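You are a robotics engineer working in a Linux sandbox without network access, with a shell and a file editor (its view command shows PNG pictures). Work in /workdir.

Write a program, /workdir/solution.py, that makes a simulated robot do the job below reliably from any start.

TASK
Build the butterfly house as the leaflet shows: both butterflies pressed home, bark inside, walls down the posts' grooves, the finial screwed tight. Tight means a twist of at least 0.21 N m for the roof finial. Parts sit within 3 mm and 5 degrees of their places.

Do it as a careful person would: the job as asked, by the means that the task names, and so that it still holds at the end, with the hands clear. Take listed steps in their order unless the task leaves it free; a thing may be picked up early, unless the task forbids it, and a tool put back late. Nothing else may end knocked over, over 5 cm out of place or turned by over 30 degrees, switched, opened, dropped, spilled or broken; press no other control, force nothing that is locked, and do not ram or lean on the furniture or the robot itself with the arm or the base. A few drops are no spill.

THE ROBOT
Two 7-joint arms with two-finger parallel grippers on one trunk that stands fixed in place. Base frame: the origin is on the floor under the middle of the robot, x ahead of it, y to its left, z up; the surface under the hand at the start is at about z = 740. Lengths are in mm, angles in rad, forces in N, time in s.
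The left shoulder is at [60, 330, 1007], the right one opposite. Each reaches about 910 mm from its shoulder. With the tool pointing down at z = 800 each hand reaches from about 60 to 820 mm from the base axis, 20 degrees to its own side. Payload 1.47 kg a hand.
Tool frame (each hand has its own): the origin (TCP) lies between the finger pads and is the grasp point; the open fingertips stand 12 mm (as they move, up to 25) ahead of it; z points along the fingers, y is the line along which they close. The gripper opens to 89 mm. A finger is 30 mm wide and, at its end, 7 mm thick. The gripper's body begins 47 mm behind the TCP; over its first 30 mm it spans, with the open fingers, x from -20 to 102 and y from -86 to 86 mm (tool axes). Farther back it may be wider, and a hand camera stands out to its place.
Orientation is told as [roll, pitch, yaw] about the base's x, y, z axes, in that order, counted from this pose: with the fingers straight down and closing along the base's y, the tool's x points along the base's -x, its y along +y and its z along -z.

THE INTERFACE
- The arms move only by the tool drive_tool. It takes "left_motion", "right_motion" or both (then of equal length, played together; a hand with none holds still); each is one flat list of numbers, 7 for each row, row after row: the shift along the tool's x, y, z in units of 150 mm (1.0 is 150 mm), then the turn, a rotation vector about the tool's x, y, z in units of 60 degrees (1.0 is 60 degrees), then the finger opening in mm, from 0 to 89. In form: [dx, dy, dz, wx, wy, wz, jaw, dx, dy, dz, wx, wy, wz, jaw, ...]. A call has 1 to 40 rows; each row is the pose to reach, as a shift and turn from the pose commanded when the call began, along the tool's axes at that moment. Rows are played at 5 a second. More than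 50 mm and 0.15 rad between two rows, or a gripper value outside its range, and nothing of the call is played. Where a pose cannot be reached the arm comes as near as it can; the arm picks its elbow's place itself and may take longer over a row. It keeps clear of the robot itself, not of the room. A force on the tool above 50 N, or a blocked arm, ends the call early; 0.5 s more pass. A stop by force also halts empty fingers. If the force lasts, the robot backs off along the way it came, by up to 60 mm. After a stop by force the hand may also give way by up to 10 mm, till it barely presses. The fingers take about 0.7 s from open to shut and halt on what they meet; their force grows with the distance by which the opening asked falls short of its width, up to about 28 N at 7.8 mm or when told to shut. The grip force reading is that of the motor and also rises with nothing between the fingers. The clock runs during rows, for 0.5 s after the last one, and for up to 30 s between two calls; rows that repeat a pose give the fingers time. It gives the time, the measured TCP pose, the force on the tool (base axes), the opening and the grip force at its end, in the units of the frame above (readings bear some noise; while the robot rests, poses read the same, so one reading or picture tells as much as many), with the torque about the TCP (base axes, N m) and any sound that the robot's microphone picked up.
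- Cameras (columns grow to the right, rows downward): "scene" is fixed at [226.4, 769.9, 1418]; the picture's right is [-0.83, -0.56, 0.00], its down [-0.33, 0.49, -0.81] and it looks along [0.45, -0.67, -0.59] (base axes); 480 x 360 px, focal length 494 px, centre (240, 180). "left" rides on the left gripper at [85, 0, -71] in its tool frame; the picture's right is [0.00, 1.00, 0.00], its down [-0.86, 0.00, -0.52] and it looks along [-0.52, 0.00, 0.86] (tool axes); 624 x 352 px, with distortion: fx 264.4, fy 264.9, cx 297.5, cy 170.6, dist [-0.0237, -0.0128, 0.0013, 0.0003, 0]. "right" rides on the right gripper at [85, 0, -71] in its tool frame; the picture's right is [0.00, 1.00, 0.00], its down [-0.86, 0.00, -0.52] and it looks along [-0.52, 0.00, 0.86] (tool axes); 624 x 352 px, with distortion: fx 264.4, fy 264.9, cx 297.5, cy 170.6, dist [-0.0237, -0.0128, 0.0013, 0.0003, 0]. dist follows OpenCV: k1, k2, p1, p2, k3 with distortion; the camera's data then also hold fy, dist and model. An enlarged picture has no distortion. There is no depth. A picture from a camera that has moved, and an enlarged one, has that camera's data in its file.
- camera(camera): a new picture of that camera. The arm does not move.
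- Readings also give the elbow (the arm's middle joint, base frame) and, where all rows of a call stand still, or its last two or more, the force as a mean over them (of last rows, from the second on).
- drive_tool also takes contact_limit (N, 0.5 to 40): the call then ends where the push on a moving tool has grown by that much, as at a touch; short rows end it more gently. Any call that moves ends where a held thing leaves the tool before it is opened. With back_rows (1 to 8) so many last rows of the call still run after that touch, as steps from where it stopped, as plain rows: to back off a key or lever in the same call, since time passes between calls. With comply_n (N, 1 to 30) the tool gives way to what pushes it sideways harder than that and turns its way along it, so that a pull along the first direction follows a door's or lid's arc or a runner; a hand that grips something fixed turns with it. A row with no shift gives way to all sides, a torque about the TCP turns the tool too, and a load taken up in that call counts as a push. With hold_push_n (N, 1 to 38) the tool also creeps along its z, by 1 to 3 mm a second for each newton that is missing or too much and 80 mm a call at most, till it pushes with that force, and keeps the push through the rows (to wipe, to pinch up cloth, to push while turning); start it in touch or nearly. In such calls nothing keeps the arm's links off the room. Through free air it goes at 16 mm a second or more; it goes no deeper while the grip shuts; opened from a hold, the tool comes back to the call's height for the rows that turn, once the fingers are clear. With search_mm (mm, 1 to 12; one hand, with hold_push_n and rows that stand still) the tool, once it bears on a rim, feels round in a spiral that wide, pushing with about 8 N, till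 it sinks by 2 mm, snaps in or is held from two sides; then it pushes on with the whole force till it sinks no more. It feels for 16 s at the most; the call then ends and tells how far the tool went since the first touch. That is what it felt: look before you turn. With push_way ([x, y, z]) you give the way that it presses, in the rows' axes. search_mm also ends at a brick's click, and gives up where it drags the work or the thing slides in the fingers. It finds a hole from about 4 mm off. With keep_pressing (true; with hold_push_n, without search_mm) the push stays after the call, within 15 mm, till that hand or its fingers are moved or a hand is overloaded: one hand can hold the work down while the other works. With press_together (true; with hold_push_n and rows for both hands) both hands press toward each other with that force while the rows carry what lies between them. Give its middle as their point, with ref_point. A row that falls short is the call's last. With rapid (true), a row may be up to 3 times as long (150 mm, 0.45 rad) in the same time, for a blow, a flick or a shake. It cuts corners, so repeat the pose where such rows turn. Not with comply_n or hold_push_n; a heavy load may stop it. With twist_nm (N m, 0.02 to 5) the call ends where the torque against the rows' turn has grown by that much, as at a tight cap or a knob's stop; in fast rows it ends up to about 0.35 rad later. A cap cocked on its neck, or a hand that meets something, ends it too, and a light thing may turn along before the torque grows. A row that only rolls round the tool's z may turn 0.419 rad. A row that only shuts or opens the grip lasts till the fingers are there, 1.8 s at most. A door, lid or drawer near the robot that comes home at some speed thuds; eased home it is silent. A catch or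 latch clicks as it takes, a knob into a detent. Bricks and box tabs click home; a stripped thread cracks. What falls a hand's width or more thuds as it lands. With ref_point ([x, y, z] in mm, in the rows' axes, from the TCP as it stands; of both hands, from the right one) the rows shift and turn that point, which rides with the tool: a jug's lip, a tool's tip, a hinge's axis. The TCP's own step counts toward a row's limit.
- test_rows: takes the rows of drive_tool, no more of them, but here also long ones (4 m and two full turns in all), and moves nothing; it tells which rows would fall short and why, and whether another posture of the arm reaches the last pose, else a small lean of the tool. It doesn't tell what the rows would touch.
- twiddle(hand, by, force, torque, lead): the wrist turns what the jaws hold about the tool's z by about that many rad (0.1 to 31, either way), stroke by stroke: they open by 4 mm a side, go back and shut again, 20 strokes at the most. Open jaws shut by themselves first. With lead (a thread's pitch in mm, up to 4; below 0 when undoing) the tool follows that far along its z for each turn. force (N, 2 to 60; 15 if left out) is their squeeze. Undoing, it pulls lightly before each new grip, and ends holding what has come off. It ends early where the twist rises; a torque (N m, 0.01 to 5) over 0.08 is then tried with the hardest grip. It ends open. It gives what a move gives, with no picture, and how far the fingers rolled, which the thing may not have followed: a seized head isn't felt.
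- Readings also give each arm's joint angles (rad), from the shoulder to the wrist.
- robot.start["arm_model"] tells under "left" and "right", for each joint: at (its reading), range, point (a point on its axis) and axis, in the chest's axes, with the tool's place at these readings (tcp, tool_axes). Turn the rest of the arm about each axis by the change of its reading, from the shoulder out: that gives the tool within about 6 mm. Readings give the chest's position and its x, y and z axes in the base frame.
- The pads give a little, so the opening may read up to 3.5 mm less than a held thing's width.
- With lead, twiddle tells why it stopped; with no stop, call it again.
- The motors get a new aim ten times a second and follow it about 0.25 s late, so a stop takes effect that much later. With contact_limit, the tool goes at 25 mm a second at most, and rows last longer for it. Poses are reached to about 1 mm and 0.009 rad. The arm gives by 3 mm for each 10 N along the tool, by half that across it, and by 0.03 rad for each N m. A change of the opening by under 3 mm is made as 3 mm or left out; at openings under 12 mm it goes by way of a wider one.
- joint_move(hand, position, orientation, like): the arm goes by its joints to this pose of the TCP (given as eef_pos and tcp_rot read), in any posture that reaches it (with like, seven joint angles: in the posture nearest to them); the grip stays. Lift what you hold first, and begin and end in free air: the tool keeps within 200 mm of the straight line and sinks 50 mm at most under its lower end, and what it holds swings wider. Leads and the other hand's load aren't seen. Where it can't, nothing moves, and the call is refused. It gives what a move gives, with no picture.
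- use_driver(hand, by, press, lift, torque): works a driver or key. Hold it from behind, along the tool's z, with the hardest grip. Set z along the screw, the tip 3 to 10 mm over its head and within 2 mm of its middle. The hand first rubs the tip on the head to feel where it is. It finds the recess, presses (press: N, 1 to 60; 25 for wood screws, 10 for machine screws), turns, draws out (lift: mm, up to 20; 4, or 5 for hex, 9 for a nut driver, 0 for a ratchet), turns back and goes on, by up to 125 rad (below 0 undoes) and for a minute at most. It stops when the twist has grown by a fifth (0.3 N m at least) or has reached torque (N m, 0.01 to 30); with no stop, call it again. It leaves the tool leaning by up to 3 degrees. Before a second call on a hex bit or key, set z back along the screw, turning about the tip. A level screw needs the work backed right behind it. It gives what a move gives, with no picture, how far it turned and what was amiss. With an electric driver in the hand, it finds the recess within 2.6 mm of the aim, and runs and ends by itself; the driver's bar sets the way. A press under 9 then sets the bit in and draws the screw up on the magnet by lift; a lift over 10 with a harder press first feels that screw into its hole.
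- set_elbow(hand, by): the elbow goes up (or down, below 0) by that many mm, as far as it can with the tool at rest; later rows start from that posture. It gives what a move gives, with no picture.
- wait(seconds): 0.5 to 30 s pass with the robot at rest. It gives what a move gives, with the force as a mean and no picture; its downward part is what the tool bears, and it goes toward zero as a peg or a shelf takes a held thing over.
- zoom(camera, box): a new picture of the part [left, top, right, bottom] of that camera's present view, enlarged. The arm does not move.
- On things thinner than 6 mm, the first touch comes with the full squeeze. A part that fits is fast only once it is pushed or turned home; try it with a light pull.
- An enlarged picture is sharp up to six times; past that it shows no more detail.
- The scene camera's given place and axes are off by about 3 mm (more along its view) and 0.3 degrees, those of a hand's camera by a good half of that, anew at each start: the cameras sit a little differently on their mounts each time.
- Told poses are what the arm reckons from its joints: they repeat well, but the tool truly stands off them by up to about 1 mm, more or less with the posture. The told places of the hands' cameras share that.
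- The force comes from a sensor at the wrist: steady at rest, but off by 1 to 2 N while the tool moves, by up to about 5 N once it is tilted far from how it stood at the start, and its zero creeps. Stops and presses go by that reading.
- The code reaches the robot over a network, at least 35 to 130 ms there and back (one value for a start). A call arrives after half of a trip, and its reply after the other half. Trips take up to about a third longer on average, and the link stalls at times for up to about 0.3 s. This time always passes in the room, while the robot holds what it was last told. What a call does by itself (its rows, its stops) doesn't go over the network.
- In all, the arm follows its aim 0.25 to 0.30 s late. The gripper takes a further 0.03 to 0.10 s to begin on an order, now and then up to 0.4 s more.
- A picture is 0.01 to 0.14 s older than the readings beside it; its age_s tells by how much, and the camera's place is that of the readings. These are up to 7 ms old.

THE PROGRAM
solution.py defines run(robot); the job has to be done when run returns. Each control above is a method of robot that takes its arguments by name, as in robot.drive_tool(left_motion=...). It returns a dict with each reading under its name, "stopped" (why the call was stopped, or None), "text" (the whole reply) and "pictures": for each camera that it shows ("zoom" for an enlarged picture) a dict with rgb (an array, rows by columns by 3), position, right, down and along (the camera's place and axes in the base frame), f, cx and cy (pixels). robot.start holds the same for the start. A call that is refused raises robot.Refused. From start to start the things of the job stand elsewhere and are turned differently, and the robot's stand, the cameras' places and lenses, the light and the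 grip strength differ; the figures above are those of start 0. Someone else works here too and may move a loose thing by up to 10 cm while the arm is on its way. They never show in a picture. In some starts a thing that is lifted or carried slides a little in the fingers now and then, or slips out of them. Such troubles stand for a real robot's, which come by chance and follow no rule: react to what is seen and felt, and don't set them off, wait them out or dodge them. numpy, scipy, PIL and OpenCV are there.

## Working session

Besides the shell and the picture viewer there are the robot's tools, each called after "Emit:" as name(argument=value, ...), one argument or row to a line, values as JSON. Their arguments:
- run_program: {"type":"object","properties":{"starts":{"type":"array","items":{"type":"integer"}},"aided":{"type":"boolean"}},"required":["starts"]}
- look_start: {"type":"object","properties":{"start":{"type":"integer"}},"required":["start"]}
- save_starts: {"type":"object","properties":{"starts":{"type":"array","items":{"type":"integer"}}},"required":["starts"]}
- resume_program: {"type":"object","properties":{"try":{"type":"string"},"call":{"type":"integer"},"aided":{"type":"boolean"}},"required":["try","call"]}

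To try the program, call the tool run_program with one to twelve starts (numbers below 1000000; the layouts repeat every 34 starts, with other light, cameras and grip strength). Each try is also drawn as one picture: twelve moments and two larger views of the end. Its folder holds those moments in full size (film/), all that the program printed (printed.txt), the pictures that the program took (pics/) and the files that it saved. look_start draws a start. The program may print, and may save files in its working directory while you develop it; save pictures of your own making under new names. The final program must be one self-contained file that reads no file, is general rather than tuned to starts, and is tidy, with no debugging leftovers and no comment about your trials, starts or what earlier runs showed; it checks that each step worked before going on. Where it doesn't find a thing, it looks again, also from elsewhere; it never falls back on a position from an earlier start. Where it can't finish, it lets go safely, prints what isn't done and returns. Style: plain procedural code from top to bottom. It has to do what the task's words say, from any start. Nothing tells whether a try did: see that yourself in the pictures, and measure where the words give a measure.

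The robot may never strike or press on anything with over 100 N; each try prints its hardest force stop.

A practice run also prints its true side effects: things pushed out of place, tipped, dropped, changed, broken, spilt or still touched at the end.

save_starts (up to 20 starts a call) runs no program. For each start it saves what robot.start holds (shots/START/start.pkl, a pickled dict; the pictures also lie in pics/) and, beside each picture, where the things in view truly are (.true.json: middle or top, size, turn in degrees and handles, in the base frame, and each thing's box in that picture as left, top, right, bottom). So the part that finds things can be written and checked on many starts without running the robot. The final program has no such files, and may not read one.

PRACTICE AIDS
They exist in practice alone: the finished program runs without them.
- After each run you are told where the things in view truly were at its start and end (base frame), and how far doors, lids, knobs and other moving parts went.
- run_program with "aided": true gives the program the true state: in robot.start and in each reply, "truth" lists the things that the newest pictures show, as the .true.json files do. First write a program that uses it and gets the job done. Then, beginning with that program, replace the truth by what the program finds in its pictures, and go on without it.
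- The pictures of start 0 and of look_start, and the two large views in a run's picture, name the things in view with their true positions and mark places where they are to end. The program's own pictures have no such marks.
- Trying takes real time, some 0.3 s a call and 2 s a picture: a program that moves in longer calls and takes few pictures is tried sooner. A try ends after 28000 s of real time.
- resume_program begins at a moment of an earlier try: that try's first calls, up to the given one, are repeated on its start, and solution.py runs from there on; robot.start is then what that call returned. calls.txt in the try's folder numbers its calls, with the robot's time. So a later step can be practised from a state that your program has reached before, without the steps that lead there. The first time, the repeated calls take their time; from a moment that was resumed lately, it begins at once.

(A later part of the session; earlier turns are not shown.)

```bash
cd /workdir; cat src/a_shapes.py src/b_arms.py
```

```text
"""Builds the butterfly house that the leaflet shows.

Lengths are in mm. A pose is a 4 x 4 matrix. Every thing is modelled by convex solids; the same
models serve to find it in pictures and to keep the arms clear of it.
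"""
import contextlib
import functools
import itertools

import cv2
import numpy as np
from scipy.sparse.csgraph import dijkstra
from scipy.spatial import ConvexHull
from scipy.spatial.transform import Rotation

DEG = np.pi / 180
X, Y, Z = np.eye(3)
HANDS = ("left", "right")
RNG = np.random.default_rng(0)
EDGE_DATA = ("edge", "along", "n1", "n2", "smooth")


# ---------------------------------------------------------------- poses

def pose(place=(0, 0, 0), turn=None):
    T = np.eye(4)
    T[:3, 3] = place
    if turn is not None:
        T[:3, :3] = turn
    return T


def rot(vector):
    return Rotation.from_rotvec(vector).as_matrix()


def rotvec(R):
    return Rotation.from_matrix(R[:3, :3]).as_rotvec()


def yawed(degrees, place=(0, 0, 0)):
    return pose(place, rot(Z * degrees * DEG))


def inv(T):
    return pose(-T[:3, :3].T @ T[:3, 3], T[:3, :3].T)


def at(T, points):
    return np.asarray(points, float) @ T[:3, :3].T + T[:3, 3]


def shifted(T, by):
    return pose(T[:3, 3] + by, T[:3, :3])


def turned(T, vector, about):
    R = rot(vector)
    return pose(about - R @ about, R) @ T


def norm(v):
    return np.linalg.norm(v, axis=-1)


def unit(v):
    return v / np.maximum(norm(v), 1e-9)[..., None]


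def apart(A, B):
    """Distance and angle (degrees) between two poses."""
    return norm(A[:3, 3] - B[:3, 3]), norm(rotvec(inv(A) @ B)) / DEG


# ---------------------------------------------------------------- shapes

def solid(points, colour=None):
    """A convex solid: its face planes, triangles and creases."""
    points = np.array(points, float)
    hull = ConvexHull(points)
    normals = hull.equations[:, :3]
    creases = [(*points[np.delete(hull.simplices[i], k)], normals[i], normals[j])
               for i, others in enumerate(hull.neighbors) for k, j in enumerate(others)
               if i < j and normals[i] @ normals[j] < 0.99999]
    first = np.unique(hull.equations.round(4) + 0.0, axis=0, return_index=True)[1]
    return dict(points=points, colour=colour, planes=hull.equations[first], normals=normals,
                triangles=points[hull.simplices], creases=creases, low=points.min(0), high=points.max(0))


def box(xs, ys, zs, colour=None):
    return solid(list(itertools.product(xs, ys, zs)), colour)


def taper(levels, colour=None, centre=(0, 0)):
    """A stack of rectangles, each given as (z, half length, half width)."""
    return solid([(centre[0] + i * a, centre[1] + j * b, z)
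                  for z, a, b in levels for i in (-1, 1) for j in (-1, 1)], colour)


def lathe(levels, colour=None, centre=(0, 0), sides=24):
    """A stack of circles, each given as (z, radius)."""
    angles = np.arange(sides) * 2 * np.pi / sides
    grow = 1 / np.cos(np.pi / sides / 1.25)
    return solid([(centre[0] + grow * r * np.cos(a), centre[1] + grow * r * np.sin(a), z)
                  for z, r in levels for a in angles], colour)


def outside(piece, points):
    """How far points lie outside a solid (below zero: inside)."""
    return (points @ piece["planes"][:, :3].T + piece["planes"][:, 3]).max(-1)


def filled(solids, cuts, points):
    full = np.any([outside(s, points) < 0 for s in solids], axis=0)
    return full & ~np.any([outside(c, points) < 0.01 for c in cuts], axis=0) if cuts else full


def shape(solids, cuts=(), step=1.0):
    """A thing's model: solids less cuts, with points along its edges and points on its skin."""
    rows = []
    for piece in list(solids) + list(cuts):
        for a, b, n1, n2 in piece["creases"]:
            count = max(1, round(norm(b - a) / step))
            rows += [(a + (b - a) * (k + 0.5) / count, (b - a) / count, n1, n2) for k in range(count)]
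    point, along, n1, n2 = np.array(rows).transpose(1, 0, 2)
    angles = (np.arange(16) + 0.37) * np.pi / 8
    ring = n1[:, None] * np.cos(angles)[:, None] + np.cross(unit(along), n1)[:, None] * np.sin(angles)[:, None]
    share = filled(solids, cuts, point[:, None] + 0.2 * ring).mean(1)
    smooth = (n1 * n2).sum(1) > np.cos(24 * DEG)
    keep = (share > 0) & (share < 1) & (smooth | (share != 0.5))
    triangles = np.concatenate([s["triangles"] for s in solids])
    areas = norm(np.cross(triangles[:, 1] - triangles[:, 0], triangles[:, 2] - triangles[:, 0])) / 2
    pick = RNG.choice(len(areas), 1500, p=areas / areas.sum())
    skin = (triangles[pick] * RNG.dirichlet([1, 1, 1], len(pick))[..., None]).sum(1)
    normal = np.concatenate([s["normals"] for s in solids])[pick]
    colour = np.array([s["colour"] for s in solids for _ in s["triangles"]])[pick]
    bare = ~filled(solids, (), skin + 0.1 * normal)
    corners = np.concatenate([s["points"] for s in solids])
    return dict(solids=solids, edge=point[keep], along=along[keep], n1=n1[keep], n2=n2[keep], smooth=smooth[keep],
                skin=skin[bare], normal=normal[bare], colour=colour[bare], area=np.full(bare.sum(), areas.sum() / len(pick)),
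                corners=corners, middle=(corners.min(0) + corners.max(0)) / 2, size=norm(np.ptp(corners, axis=0)))


def merged(members):
    """One model of several, each given with its pose."""
    model = {key: np.concatenate([at(T, m[key]) for m, T in members]) for key in ("edge", "skin", "corners")}
    model.update({key: np.concatenate([m[key] @ T[:3, :3].T for m, T in members]) for key in ("along", "n1", "n2", "normal")})
    model.update({key: np.concatenate([m[key] for m, T in members]) for key in ("smooth", "colour", "area")})
    model["solids"] = [solid(at(T, s["points"]), s["colour"]) for m, T in members for s in m["solids"]]
    return dict(model, middle=members[0][0]["middle"], size=norm(np.ptp(model["corners"], axis=0)))


def slot(x, y, length, width, zs):
    return box((x - length / 2, x + length / 2), (y - width / 2, y + width / 2), zs)


def floor_shape():
    cuts = [slot(x, y, 12.6, 12.6, (8, 20)) for x in (-45, 45) for y in (-45, 45)]
    cuts += [slot(x, 0, 11, 41, (10, 20)) for x in (-19, 19)]
    cuts += [lathe([(8, r), (20, r)], centre=c) for r, c in ((15.5, (0, -98)), (4.2, (-52, -108)), (4.2, (52, -108)))]
    return shape([box((-72, 72), (-132, 66), (0, 20), "cedar"), lathe([(20, 3), (244, 3)], "cedar", sides=16)], cuts)


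def post_shape():
    grooves = [[(x, y * w, z) for x in (4, 10) for y in (-1, 1) for z, w in levels]
               for levels in (((11, 3.5), (155, 3.5)), ((155, 3.5), (161, 5.4)))]
    cuts = [solid(np.array(g)[:, order]) for g in grooves for order in ([0, 1, 2], [1, 0, 2])]
    return shape([taper([(11, 10, 10), (161, 10, 10)], "ivory"),
                  taper([(0, 3.5, 3.5), (3, 6, 6), (11, 6, 6)], "ivory")], cuts)


def wall_shape(colour, openings):
    cuts = [solid([(x + 4 * np.cos(a), y, 78 + (half - 4) * np.sign(np.sin(a)) + 4 * np.sin(a))
                   for a in np.arange(7.5, 360, 15) * DEG for y in (-3, 3)]) for x, half in openings]
    return shape([taper([(0, 38, 2), (3, 40, 3), (146, 40, 3), (149, 38, 2)], colour)], cuts)


def butterfly_shape(colour, notch, fore, hind):
    wings = [solid([(side * x, y, z + 0.25 * x) for x, y in [(1.5, 0), notch] + outline for z in (49.8, 52.8)], colour)
             for outline in (fore, hind) for side in (-1, 1)]
    return shape([lathe([(0, 2.7), (1.3, 4), (11, 4)], "pine"), lathe([(11, 6.7), (15, 6.7)], "green"),
                  lathe([(15, 3.8), (38.9, 3.8)], "green"), box((-7, 7), (-11.8, 11.8), (38.9, 51.5), "black")] + wings,
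                 step=0.6)


def rack_shape(length, width, cuts):
    return shape([taper([(0, length / 2, width / 2), (20, length / 2, width / 2)], "slate")], cuts)


POST_SEATS = (-75, -25, 25, 75)
WALL_SEATS = ((-52, -50), (52, -50), (-52, 50), (52, 50))
BARK_SEATS = (-90, -40)
STEM_SEATS = (18, 85)
SHAPES = {
    "floor": floor_shape(),
    "post": post_shape(),
    "back wall": wall_shape("pink", []),
    "side wall": wall_shape("teal", [(0, 38)]),
    "front wall": wall_shape("yellow", [(-21, 32), (0, 46), (21, 32)]),
    "bark": shape([taper([(0, 18.5, 3.5), (2.5, 20, 5), (122.5, 20, 5), (125, 18.5, 3.5)], "brown")]),
    "roof": shape([taper([(6, 74, 74), (10, 74, 74), (47, 16, 16)], "red"), taper([(47, 16, 16), (69, 16, 16)], "ivory"),
                   taper([(0, 64, 64), (6, 64, 64)], "ivory")], [slot(0, 0, 7.4, 7.4, (47, 69))]),
    "cup": shape([lathe([(0, 13.4), (2.5, 15), (28, 15)], "copper", sides=32)],
                 [lathe([(4, 12.8), (28, 12.8)], sides=32)], 0.6),
    "finial": shape([lathe([(0, 14.3), (20, 14.3), (26, 10), (33, 3.8)], "brown", sides=32),
                     lathe([(33, 3.8), (40, 2)], "brown", sides=16)], [lathe([(0, 3.5), (12, 3.5)])], 0.6),
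    "orange butterfly": butterfly_shape("orange", (17.5, 0.7),
                                        [(22.8, 7.5), (24.7, 16), (21.9, 20.1), (13, 18.1), (4.3, 10.6)],
                                        [(19.9, -5), (18.5, -12.7), (12, -17.8), (5.9, -14.5), (2.2, -8)]),
    "blue butterfly": butterfly_shape("blue", (15.2, 0.1),
                                      [(20, 1.5), (23.9, 7), (23, 13.3), (17.7, 17.2), (9.7, 16.4), (3.9, 11.4)],
                                      [(19.9, -4.5), (19.4, -11), (13.4, -15.7), (6.4, -14.1), (2.3, -8)]),
    "leaflet": shape([solid([(x + 0.5 * up, y, 0.866 * up) for x in (0, 200) for y in (-900, 900) for up in (0, 310)],
                            "paper")], step=50),
    "post rack": rack_shape(200, 56, [slot(x, 0, 13, 13, (8, 20)) for x in POST_SEATS]),
    "wall rack": rack_shape(210, 140, [slot(x, y, 82.5, 7.2, (6, 20)) for x, y in WALL_SEATS]),
    "bark rack": rack_shape(230, 70, [slot(x, 0, 11.5, 41.5, (8, 20)) for x in BARK_SEATS]
                            + [lathe([(8, 4.7), (20, 4.7)], centre=(x, 0)) for x in STEM_SEATS]),
    "haze": shape([box((380, 1100), (-900, 900), (700, 985), "paper")], step=200),
    "wrist": shape([taper([(-250, 52, 52), (-150, 45, 45)], "ivory")], step=10),
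    "hand": shape([box((-58, 108), (-86, 86), (-150, -45), "black"), box((-20, 20), (-64, 64), (-45, 25), "black")], step=10),
    "whirl": shape([lathe([(25, 36), (-58, 75)], "black"), lathe([(-58, 115), (-150, 115)], "black")], step=10),
    "forearm": shape([taper([(-330, 55, 55), (50, 55, 55)], "ivory", (-15, 0))], step=10),
}


def tip_reach(gap):
    """How far the fingertips stand ahead of the TCP at this opening."""
    return np.sqrt(52 ** 2 - (gap / 2 - 9) ** 2) - 26.5


def finger_solids(gap):
    """Pads, their backs and the linkage, in the tool's frame."""
    half, tip = gap / 2, tip_reach(gap)
    elbow = [np.interp(gap, (0, 10, 30, 60, 89), v) for v in ((52, 57.5, 66, 77.5, 86), (-39.5, -42, -49, -58, -71))]
    pieces = [[(x, half + y, tip + z) for x, z in ((-16, -42), (16, -42), (-16, -3), (16, -3), (-13, 0), (13, 0))
               for y in (0, 6.6)],
              [(x, half + y, tip + z) for x, z in ((-8.5, -42), (8.5, -42), (-8.5, -15), (8.5, -15), (-4, -10.3), (4, -10.3))
               for y in (6.6, 13.4)],
              [(x, y, z) for x in (-15, 15) for y, z in ((half + 2, tip - 42), (half + 16, tip - 42), (10, -55), (40, -55))],
              [(x, y, z) for x in (-8, 8) for y, z in ((half + 16, tip - 42), (elbow[0], elbow[1] + 4),
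                                                       (elbow[0], elbow[1] - 4), (40, elbow[1] - 26))]]
    return [solid(np.array(p) * (1, side, 1), "black") for p in pieces for side in (-1, 1)]


# ---------------------------------------------------------------- the things of the job

WALLS = ("side wall", "back wall", "front wall")
BUTTERFLIES = ("orange butterfly", "blue butterfly")
SMALL = ("cup", "finial", *BUTTERFLIES)
LONG = ("post", "bark", *WALLS)
SYMMETRY = {**dict.fromkeys(WALLS, 2), "bark": 2, "roof": 4, "cup": 12, "finial": 12}
# For each rack: the kinds that a seat takes, and where such a part sits.
SEATS = {"post rack": [(("post",), pose((x, 0, 9))) for x in POST_SEATS],
         "wall rack": [(WALLS, pose((x, y, 6.5))) for x, y in WALL_SEATS],
         "bark rack": [(("bark",), yawed(90, (x, 0, 8))) for x in BARK_SEATS]
         + [(BUTTERFLIES, pose((x, 0, 9))) for x in STEM_SEATS]}
STOCK = {"wall rack": ["side wall", "front wall", "back wall", "side wall"], "bark rack": ["bark"] * 2, "post rack": ["post"] * 4}
BIG = ("floor", "roof", *SEATS)
# How a loose part may rest: its tilt and its roll about its own axis.
RESTS = {"cup": ((0, 0), (90, 0), (180, 0)), "finial": ((91, 0), (0, 0), (122, 0)),
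         "post": ((90, 0), (0, 0)), "bark": ((90, 0), (90, 90), (0, 0)), **dict.fromkeys(WALLS, ((90, 0), (90, 90), (0, 0))),
         **dict.fromkeys(BUTTERFLIES, ((80, 0), (75, 180), (70, 90), (70, -90), (180, 0)))}
# The leaflet's steps. A seat: the kind of part, its pose on the floor and how deep it goes in.
STEPS = (
    [("cup", pose((0, -98, 8)), 12), ("orange butterfly", pose((-52, -108, 9.5)), 11), ("blue butterfly", pose((52, -108, 9.5)), 11)],
    [("bark", yawed(90, (x, 0, 8)), 12) for x in (-19, 19)],
    [("post", yawed(yaw) @ pose((-45, -45, 9)), 11) for yaw in (0, 90, 180, 270)],
    [("side wall", yawed(90, (x, 0, 20)), 150) for x in (-45, 45)] + [("back wall", pose((0, 45, 20)), 150)],
    [("front wall", pose((0, -45, 20)), 150)],
    [("roof", pose((0, 0, 163)), 81)],
    [("finial", pose((0, 0, 233)), 11)],
)
NOW = {}


def add_thing(kind, T=None, base=None, seat=None):
    NOW["things"].append(dict(kind=kind, pose=T, base=base, seat=seat, held=None, done=False, failed=(), sunk=0, drags=0, was=None))
    return NOW["things"][-1]


def things_of(*kinds):
    return [t for t in NOW["things"] if t["kind"] in kinds]


def members(base):
    return [t for t in NOW["things"] if base is not None and t["base"] is base]


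def obstacles(*but):
    return [t for t in NOW["things"] if t["pose"] is not None and not (t["base"] or t)["held"] and not t["held"]
            and not any(t is b for b in but)]


def load(hand):
    return next((t for t in NOW["things"] if t["held"] == hand), None)


def set_pose(thing, T):
    """Notes where a thing is; whatever sits in it goes along."""
    for member in members(thing):
        member["pose"] = None if T is None else T @ member["seat"]
    thing["pose"] = T


def seat_in(thing, base, T):
    thing.update(base=base, seat=inv(base["pose"]) @ T if base else None, held=None)
    set_pose(thing, T)


def lose(thing):
    thing.update(held=None, base=None, done=False, was=thing["pose"])
    set_pose(thing, None)


def model_of(thing):
    """A thing's model, together with whatever sits in it."""
    parts = [(SHAPES[t["kind"]], t["seat"]) for t in members(thing)]
    return merged([(SHAPES[thing["kind"]], np.eye(4))] + parts) if parts else SHAPES[thing["kind"]]


def resting(kind, tilt, roll):
    """The pose of a part at rest, counted from the spot on the table under its middle."""
    R = rot(X * tilt * DEG) @ rot(Z * roll * DEG)
    middle = R @ SHAPES[kind]["middle"]
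< truncated lines 326-349 >
...54, -1.658, -3.054])
HIGHEST = np.array([3.054, 2.059, 3.054, 3.0, 3.054, 2.4, 3.054])
UPPER_ARM, FOREARM, WRIST = np.array([[52.5, 0, 293], [-77.5, 0, 342.5], [-76, 0, 97]])
FLANGE = yawed(180, (0, 0, 150))
DOWN = np.diag([-1.0, 1, -1])
CAMERA = pose((85, 0, -70.5), np.array([[0, 1, 0], [-0.855, 0, -0.5186], [-0.5186, 0, 0.855]]).T)
HOUSING = [taper([(-47, 21, 49), (-105, 30, 49), (-150, 37.5, 38)]), box((-58, -30), (-16, 16), (-122, -85)),
           solid(at(CAMERA, list(itertools.product((-15, 15), (-15, 15), (-30, -1))))),
           solid([(x, y, z) for x, z in ((30, -112), (30, -148), (104, -100), (88, -88)) for y in (-12, 12)])]
LINK_BALLS = ((4, np.outer(np.arange(-300, 1, 50), Z), 60), (5, np.array([[-40, 0, 0]]), 62),
              (6, np.outer(np.arange(-135, -20, 22), Z), 52))
# The searches for a way, in their order: the room that is wanted, the kind of search and its effort.
SEARCHES = ((25, "vias", 0), (25, "level", 0), (25, "vias", 30), (16, "level", 0), (16, "vias", 30), (16, "trees", 200),
            (9, "level", 0), (9, "trees", 300), (4, "trees", 500))


def spin(axis, angle):
    """Turns about the y axis (1) or the z axis (2) by an array of angles."""
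    i, j = (axis + 1) % 3, (axis + 2) % 3
    R = np.zeros(np.shape(angle) + (3, 3))
    R[..., axis, axis] = 1
    R[..., i, i] = R[..., j, j] = np.cos(angle)
    R[..., j, i] = np.sin(angle)
    R[..., i, j] = -R[..., j, i]
    return R


def forward(hand, q):
    """The poses of the seven joints and of the tool, for one posture or for many."""
    q = np.asarray(q) * SIGNS[hand]
    frames = [pose(SHOULDER[hand])]
    for k, offset in enumerate((0, 0, 0, UPPER_ARM, FOREARM, 0, WRIST)):
        link = np.zeros(q.shape[:-1] + (4, 4))
        link[..., :3, :3], link[..., :3, 3], link[..., 3, 3] = spin(2 - k % 2, q[..., k]), offset, 1
        frames.append(frames[-1] @ link)
    return frames[1:] + [frames[-1] @ FLANGE]


def postures(hand, T):
    """The postures that bring the tool to a pose, sampled along the last joint."""
    q7 = np.linspace(-2.9, 2.9, 120)
    flange = T @ inv(FLANGE)
    R6 = flange[:3, :3] @ spin(2, -q7)
    wrist = flange[:3, 3] - R6 @ WRIST - SHOULDER[hand]
    cosine = (norm(wrist) ** 2 - norm(UPPER_ARM) ** 2 - norm(FOREARM) ** 2) / (2 * norm(UPPER_ARM) * norm(FOREARM))
    q7, R6, wrist, cosine = (v[np.abs(cosine) < 1] for v in (q7, R6, wrist, cosine))
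    q4 = np.arccos(cosine) + np.arccos(unit(UPPER_ARM) @ unit(FOREARM))
    seen4, seen6 = UPPER_ARM @ spin(1, q4) + FOREARM, np.einsum("nij,ni->nj", R6, wrist)
    cosine = seen4[:, 2] / np.hypot(seen6[:, 0], seen6[:, 2])
    q7, R6, q4, seen4, seen6, cosine = (v[np.abs(cosine) < 1] for v in (q7, R6, q4, seen4, seen6, cosine))
    q6 = -np.arccos(cosine) - np.arctan2(seen6[:, 0], seen6[:, 2])
    seen5 = np.einsum("nij,nj->ni", spin(1, q6), seen6)
    q5 = np.arctan2(seen4[:, 1], seen4[:, 0]) - np.arctan2(seen5[:, 1], seen5[:, 0])
    R3 = R6 @ spin(1, -q6) @ spin(2, -q5) @ spin(1, -q4)
    q1, q2, q3 = np.arctan2(R3[:, 1, 2], R3[:, 0, 2]), np.arccos(R3[:, 2, 2].clip(-1, 1)), np.arctan2(R3[:, 2, 1], -R3[:, 2, 0])
    Q = np.r_[np.c_[q1, q2, q3, q4, q5, q6, q7], np.c_[q1 + np.pi, -q2, q3 + np.pi, q4, q5, q6, q7]]
    return ((Q + np.pi) % (2 * np.pi) - np.pi) * SIGNS[hand]


def strain(Q):
    """How awkward postures are: near a joint's end, stretched, twisted or with a straight wrist."""
    spare = np.minimum(Q - LOWEST, HIGHEST - Q)
    cost = 12 * (np.maximum(0.5 - spare, 0) ** 2).sum(-1) + 0.25 * (Q[..., [0, 2, 4]] ** 2).sum(-1)
    return np.where((spare.min(-1) > 0.15) & (Q[..., 5] > 0.25), cost + np.maximum(0.6 - Q[..., 5], 0), np.inf)


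def follow(hand, Q, T):
    """The postures that the arm takes on a short straight way from the postures Q to the pose T (nan: none)."""
    for _ in range(12):
        frames = forward(hand, Q)
        tool = frames[7]
        miss = np.c_[(T[:3, 3] - tool[:, :3, 3]) / 300,
                     Rotation.from_matrix(T[:3, :3] @ tool[:, :3, :3].transpose(0, 2, 1)).as_rotvec()]
        if norm(miss).max() < 1e-3:
            break
        axes = np.stack([frames[k][:, :3, 2 - k % 2] for k in range(7)], 1) * SIGNS[hand][:, None]
        arms = np.stack([tool[:, :3, 3] - frames[k][:, :3, 3] for k in range(7)], 1)
        rates = np.concatenate([np.cross(axes, arms) / 300, axes], 2)
        step = (rates @ np.linalg.solve(rates.transpose(0, 2, 1) @ rates + 1e-4 * np.eye(6), miss[..., None]))[..., 0]
        Q = Q + step / np.maximum(1, norm(step) / 0.25)[:, None]
    return np.where(norm(miss)[:, None] < 2e-3, Q, np.nan)


def dots(solids, spacing):
    """Points spread over the skins of solids, their corners among them."""
    points = [s["points"] for s in solids]
    for triangle in np.concatenate([s["triangles"] for s in solids]):
        n = int(norm(triangle - np.roll(triangle, 1, 0)).max() * 1.5 / spacing) + 1
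        points.append(np.array([(i, j, n - i - j) for i in range(n + 1) for j in range(n + 1 - i)]) / n @ triangle)
    points = np.concatenate(points)
    return points[np.sort(np.unique(np.rint(points / spacing), axis=0, return_index=True)[1])]


@functools.cache
def gripper_solids(gap):
    return finger_solids(gap) + HOUSING


def gripper_at(T, gap):
    """A gripper as a thing to keep clear of."""
    return dict(pose=T, model=dict(solids=gripper_solids(gap), corners=SHAPES["hand"]["corners"]))


@functools.cache
def gripper_balls(gap, coarse=False):
    """Points on the gripper and between its fingers, with the room that each needs around it."""
    solids = gripper_solids(gap)
    groups = ((solids[:8], 14, 3), (solids[8:], 22, 8)) if coarse else ((solids[:4], 6, 1), (solids[4:], 12, 5))
    between = [(x, 0, z, 1) for x in (-15, 0, 15) for z in (-20, -30, -40)]
    return np.concatenate([np.c_[points, np.full(len(points), room)]
                           for group, spacing, room in groups for points in [dots(group, spacing)]] + [between])


@functools.cache
def part_balls(kind):
    points = dots(SHAPES[kind]["solids"], 5 + SHAPES[kind]["size"] / 30)
    return np.c_[points, np.zeros(len(points))]


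def placed(T, balls):
    """Balls (x, y, z, radius) as carried by one pose or by many."""
    centres = balls[:, :3] @ np.swapaxes(T[..., :3, :3], -1, -2) + T[..., None, :3, 3]
    return np.concatenate([centres, np.broadcast_to(balls[:, 3:], centres.shape[:-1] + (1,))], -1)


def link_balls(frames):
    return np.concatenate([placed(frames[k], np.c_[points, np.full(len(points), radius)])
                           for k, points, radius in LINK_BALLS], -2)


def clearance(balls, things, enough=25.0, table=TABLE):
    """The least room between each set of balls and the table or the things. The thin rod counts as thicker."""
    flat = balls.reshape(-1, 4)
    room = np.minimum(flat[:, 2] - flat[:, 3] - table, enough)
    low, high = (flat[:, :3] - flat[:, 3:] - enough).T.copy(), (flat[:, :3] + flat[:, 3:] + enough).T.copy()
    for thing in things:
        model = thing.get("model") or SHAPES[thing["kind"]]
        corners = at(thing["pose"], model["corners"])
        near = np.flatnonzero(low[2] < corners[:, 2].max())
        for k in (0, 1):
            near = near[(low[k, near] < corners[:, k].max()) & (high[k, near] > corners[:, k].min())]
        if len(near):
            local = at(inv(thing["pose"]), flat[near, :3])
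            for piece in model["solids"]:
                radius = flat[near, 3] + 6 * (np.sort(piece["high"] - piece["low"])[1] < 7)
                beyond = norm(local - local.clip(piece["low"], piece["high"]))
                close = beyond - radius < room[near]
                distance = outside(piece, local[close])
                distance = np.where(distance > 0, np.maximum(distance, beyond[close]), distance) - radius[close]
                room[near[close]] = np.minimum(room[near[close]], distance)
    return room.reshape(balls.shape[:-1]).min(-1)


def within_reach(hand, poses):
    return all(norm(at(T, (0, 0, -247)) - SHOULDER[hand]) < 720 and SIDE[hand] * T[1, 3] > -270 for T in poses)


def reach(hand, poses, things):
    """The easiest postures for straight moves from the first of the poses to each other one, and their strain."""
    if not within_reach(hand, poses):
        return None
    Q = postures(hand, poses[0])
    cost = strain(Q)
    if not np.isfinite(cost).any():
        return None
    Q = Q[np.argsort(cost)[:min(np.isfinite(cost).sum(), 25):3]]
    Q = np.stack([Q] + [follow(hand, Q, T) for T in poses[1:]], 1)
    Q = Q[np.isfinite(strain(Q)).all(1)]
    if len(Q):
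        Q = Q[clearance(link_balls(forward(hand, Q)), things, 10.0).min(1) > 5]
    if not len(Q):
        return None
    cost = strain(Q).max(1)
    return Q[cost.argmin()], cost.min()


def joint_distance(a, b):
    return norm((a - b) * (1.5, 1.5, 1, 1.2, 0.6, 0.6, 0.4))


def nudged(hand, q, by, yaw=0.0):
    """The posture that an arm takes when its tool shifts and turns by so much, or None if that is too awkward."""
    T = forward(hand, q)[7]
    q = follow(hand, q[None], shifted(turned(T, yaw * Z, T[:3, 3]), by))[0]
    return q if np.isfinite(strain(q)) else None


def grow_way(hand, start, goal, free_share, tries):
    """Grows a tree of postures from each end until the two meet. Returns the postures on that way."""
    trees = [[[start]], [[goal]]]
    for k in range(tries):
        own, other = trees[k % 2], trees[1 - k % 2]
        if k % 6 < 4:
            by = RNG.normal((0, 0, 40), 70) if k % 5 else RNG.uniform(20, 150) * Z
            target = nudged(hand, own[RNG.integers(len(own))][-1], by, RNG.normal(0, 0.5) * (k % 5 > 2))
        else:
            target = start + RNG.random() * (goal - start) + RNG.normal(size=7) * RNG.uniform(0.1, 0.7)
        for tree in (own, other) if target is not None and np.isfinite(strain(target)) else ():
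            path = min(tree, key=lambda path: joint_distance(path[-1], target))
            share = free_share(path[-1], target)
            if share < 1:
                target = path[-1] + 0.75 * share * (target - path[-1])
                if joint_distance(path[-1], target) < 0.05:
                    break
            tree.append(path + [target])
            if share == 1 and tree is other:
                return trees[0][-1] + trees[1][-1][-2::-1]
    return []


def shortest_way(nodes, penalties, free_share, free, tries):
    """The cheapest free way from the first of these postures to the last one. Some pairs are known to be free."""
    length = joint_distance(nodes[:, None], nodes) + penalties + penalties[:, None]
    for _ in range(tries):
        before = dijkstra(length, indices=len(nodes) - 1, return_predecessors=True)[1]
        if before[0] < 0:
            break
        route = [0]
        while route[-1] != len(nodes) - 1:
            route.append(before[route[-1]])
        steps = list(zip(route, route[1:]))
        for a, b in steps[-1:] + steps[:-1]:
            if (a, b) not in free and free_share(nodes[a], nodes[b]) < 1:
                length[a, b] = length[b, a] = 0
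                break
            free.add((a, b))
        else:
            return nodes[route]
    return None


def level_ways(hand, start, goal):
    """Ways on which the tool rises, goes across and turns about the vertical alone, then sinks; the lowest first."""
    A, B = forward(hand, np.array([start, goal]))[7]
    R, across = B[:3, :3] @ A[:3, :3].T, (B - A)[:3, 3] * (1, 1, 0)
    yaw = np.arctan2(R[1, 0] - R[0, 1], R[0, 0] + R[1, 1])
    turn = min((yaw, yaw - 2 * np.pi * np.sign(yaw)), key=lambda turn: abs(abs(turn) - abs(goal[6] - start[6])))
    turns, shifts = int(abs(turn) / 0.45) + 1, int(norm(across) / 120) + 1
    turning, shifting = [(0 * Z, turn / turns)] * turns, [(across / shifts, 0)] * shifts
    both = [(across / max(turns, shifts), turn / max(turns, shifts))] * max(turns, shifts)
    for lift, steps in itertools.product((0, 40, 80, 120, 160), (both, shifting + turning, turning + shifting)):
        way = [start]
        for step in [((max(0, (B - A)[2, 3]) + lift) * Z, 0)] + steps:
            way.append(nudged(hand, way[-1], *step))
            if way[-1] is None:
                break
        else:
            yield way + [goal]


def find_way(hand, start, goal, groups, things, sway=None, tries=len(SEARCHES)):
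    """Postures to pass on a free way to a goal, with these groups of balls riding on the tool.

    With a sway there is a load: it goes low over the bench, and tilts by at most so many degrees more than it has to."""
    ends = forward(hand, np.array([start, goal]))[7]

    def tilts(tools):
        return np.arccos((tools[:, 2, :3] @ ends[:, 2, :3].T).clip(-1, 1)).sum(1) / DEG / 2

    def room(Q):
        frames = forward(hand, Q)
        tools, riding = frames[7], [placed(frames[7], balls) for balls in groups]
        front = tools[:, 0, 3] - 355 - 3 * wanted if sway else riding[0][..., 0].min(1) - 240
        spare = np.stack([clearance(balls, things, 40.0) for balls in riding + [link_balls(frames)]] + [front], 1)
        if sway:
            spare[(tilts(tools) > tilts(ends)[0] + sway) | (tools[:, 2, 3] > max(1100, *ends[:, 2, 3]) + 90)] = -np.inf
        return tools, spare

    def free_share(a, b):
        swing = norm(forward(hand, a)[7][:3, 3] - forward(hand, b)[7][:3, 3]) + 200 * np.abs(a - b).max()
        tools, spare = room(np.linspace(a, b, int(swing / 14) + 3))
        far = norm(tools[:, None, :3, 3] - ends[:, :3, 3])[..., None]
        free = (spare > np.minimum(wanted, (np.minimum(room_at_ends, wanted) - 3 + wanted / 120 * far).min(1))).all(1)
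        return 1 if free.all() else max(0, free.argmin() - 1) / len(free)

    vias = []
    for wanted, search, count in SEARCHES[:tries]:
        room_at_ends = room(np.array([start, goal]))[1]
        for (T, q), k in itertools.product(zip(ends, (start, goal)), range(count * (search == "vias"))):
            aside = RNG.normal(size=3) * (60, 60, 0) * (k % 3) - RNG.uniform(0, 80) * T[:3, 2] * (k % 2)
            via = nudged(hand, q, 240 * ((0.618 * k + wanted / 50) % 1) ** 1.5 * Z + aside)
            if via is not None and room(via[None])[1].min() > wanted:
                vias.append(via)
        if search == "vias":
            nodes = [start, *vias, goal]
        elif search == "trees":
            nodes = grow_way(hand, start, goal, free_share, count)
        else:
            nodes = next((way for way in (level_ways(hand, start, goal) if sway else ())
                          if all(free_share(a, b) == 1 for a, b in zip(way, way[1:]))), [])
        if nodes:
            nodes = np.array(nodes)
            height = (forward(hand, nodes)[7][:, 2, 3] - ends[:, 2, 3].max()).clip(0) * bool(sway)
            free = set() if search == "vias" else {(k, k + 1) for k in range(len(nodes))}
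            way = shortest_way(nodes, 0.2 + height / 120, free_share, free, 200)
            if way is not None:
                return way
    return None
```

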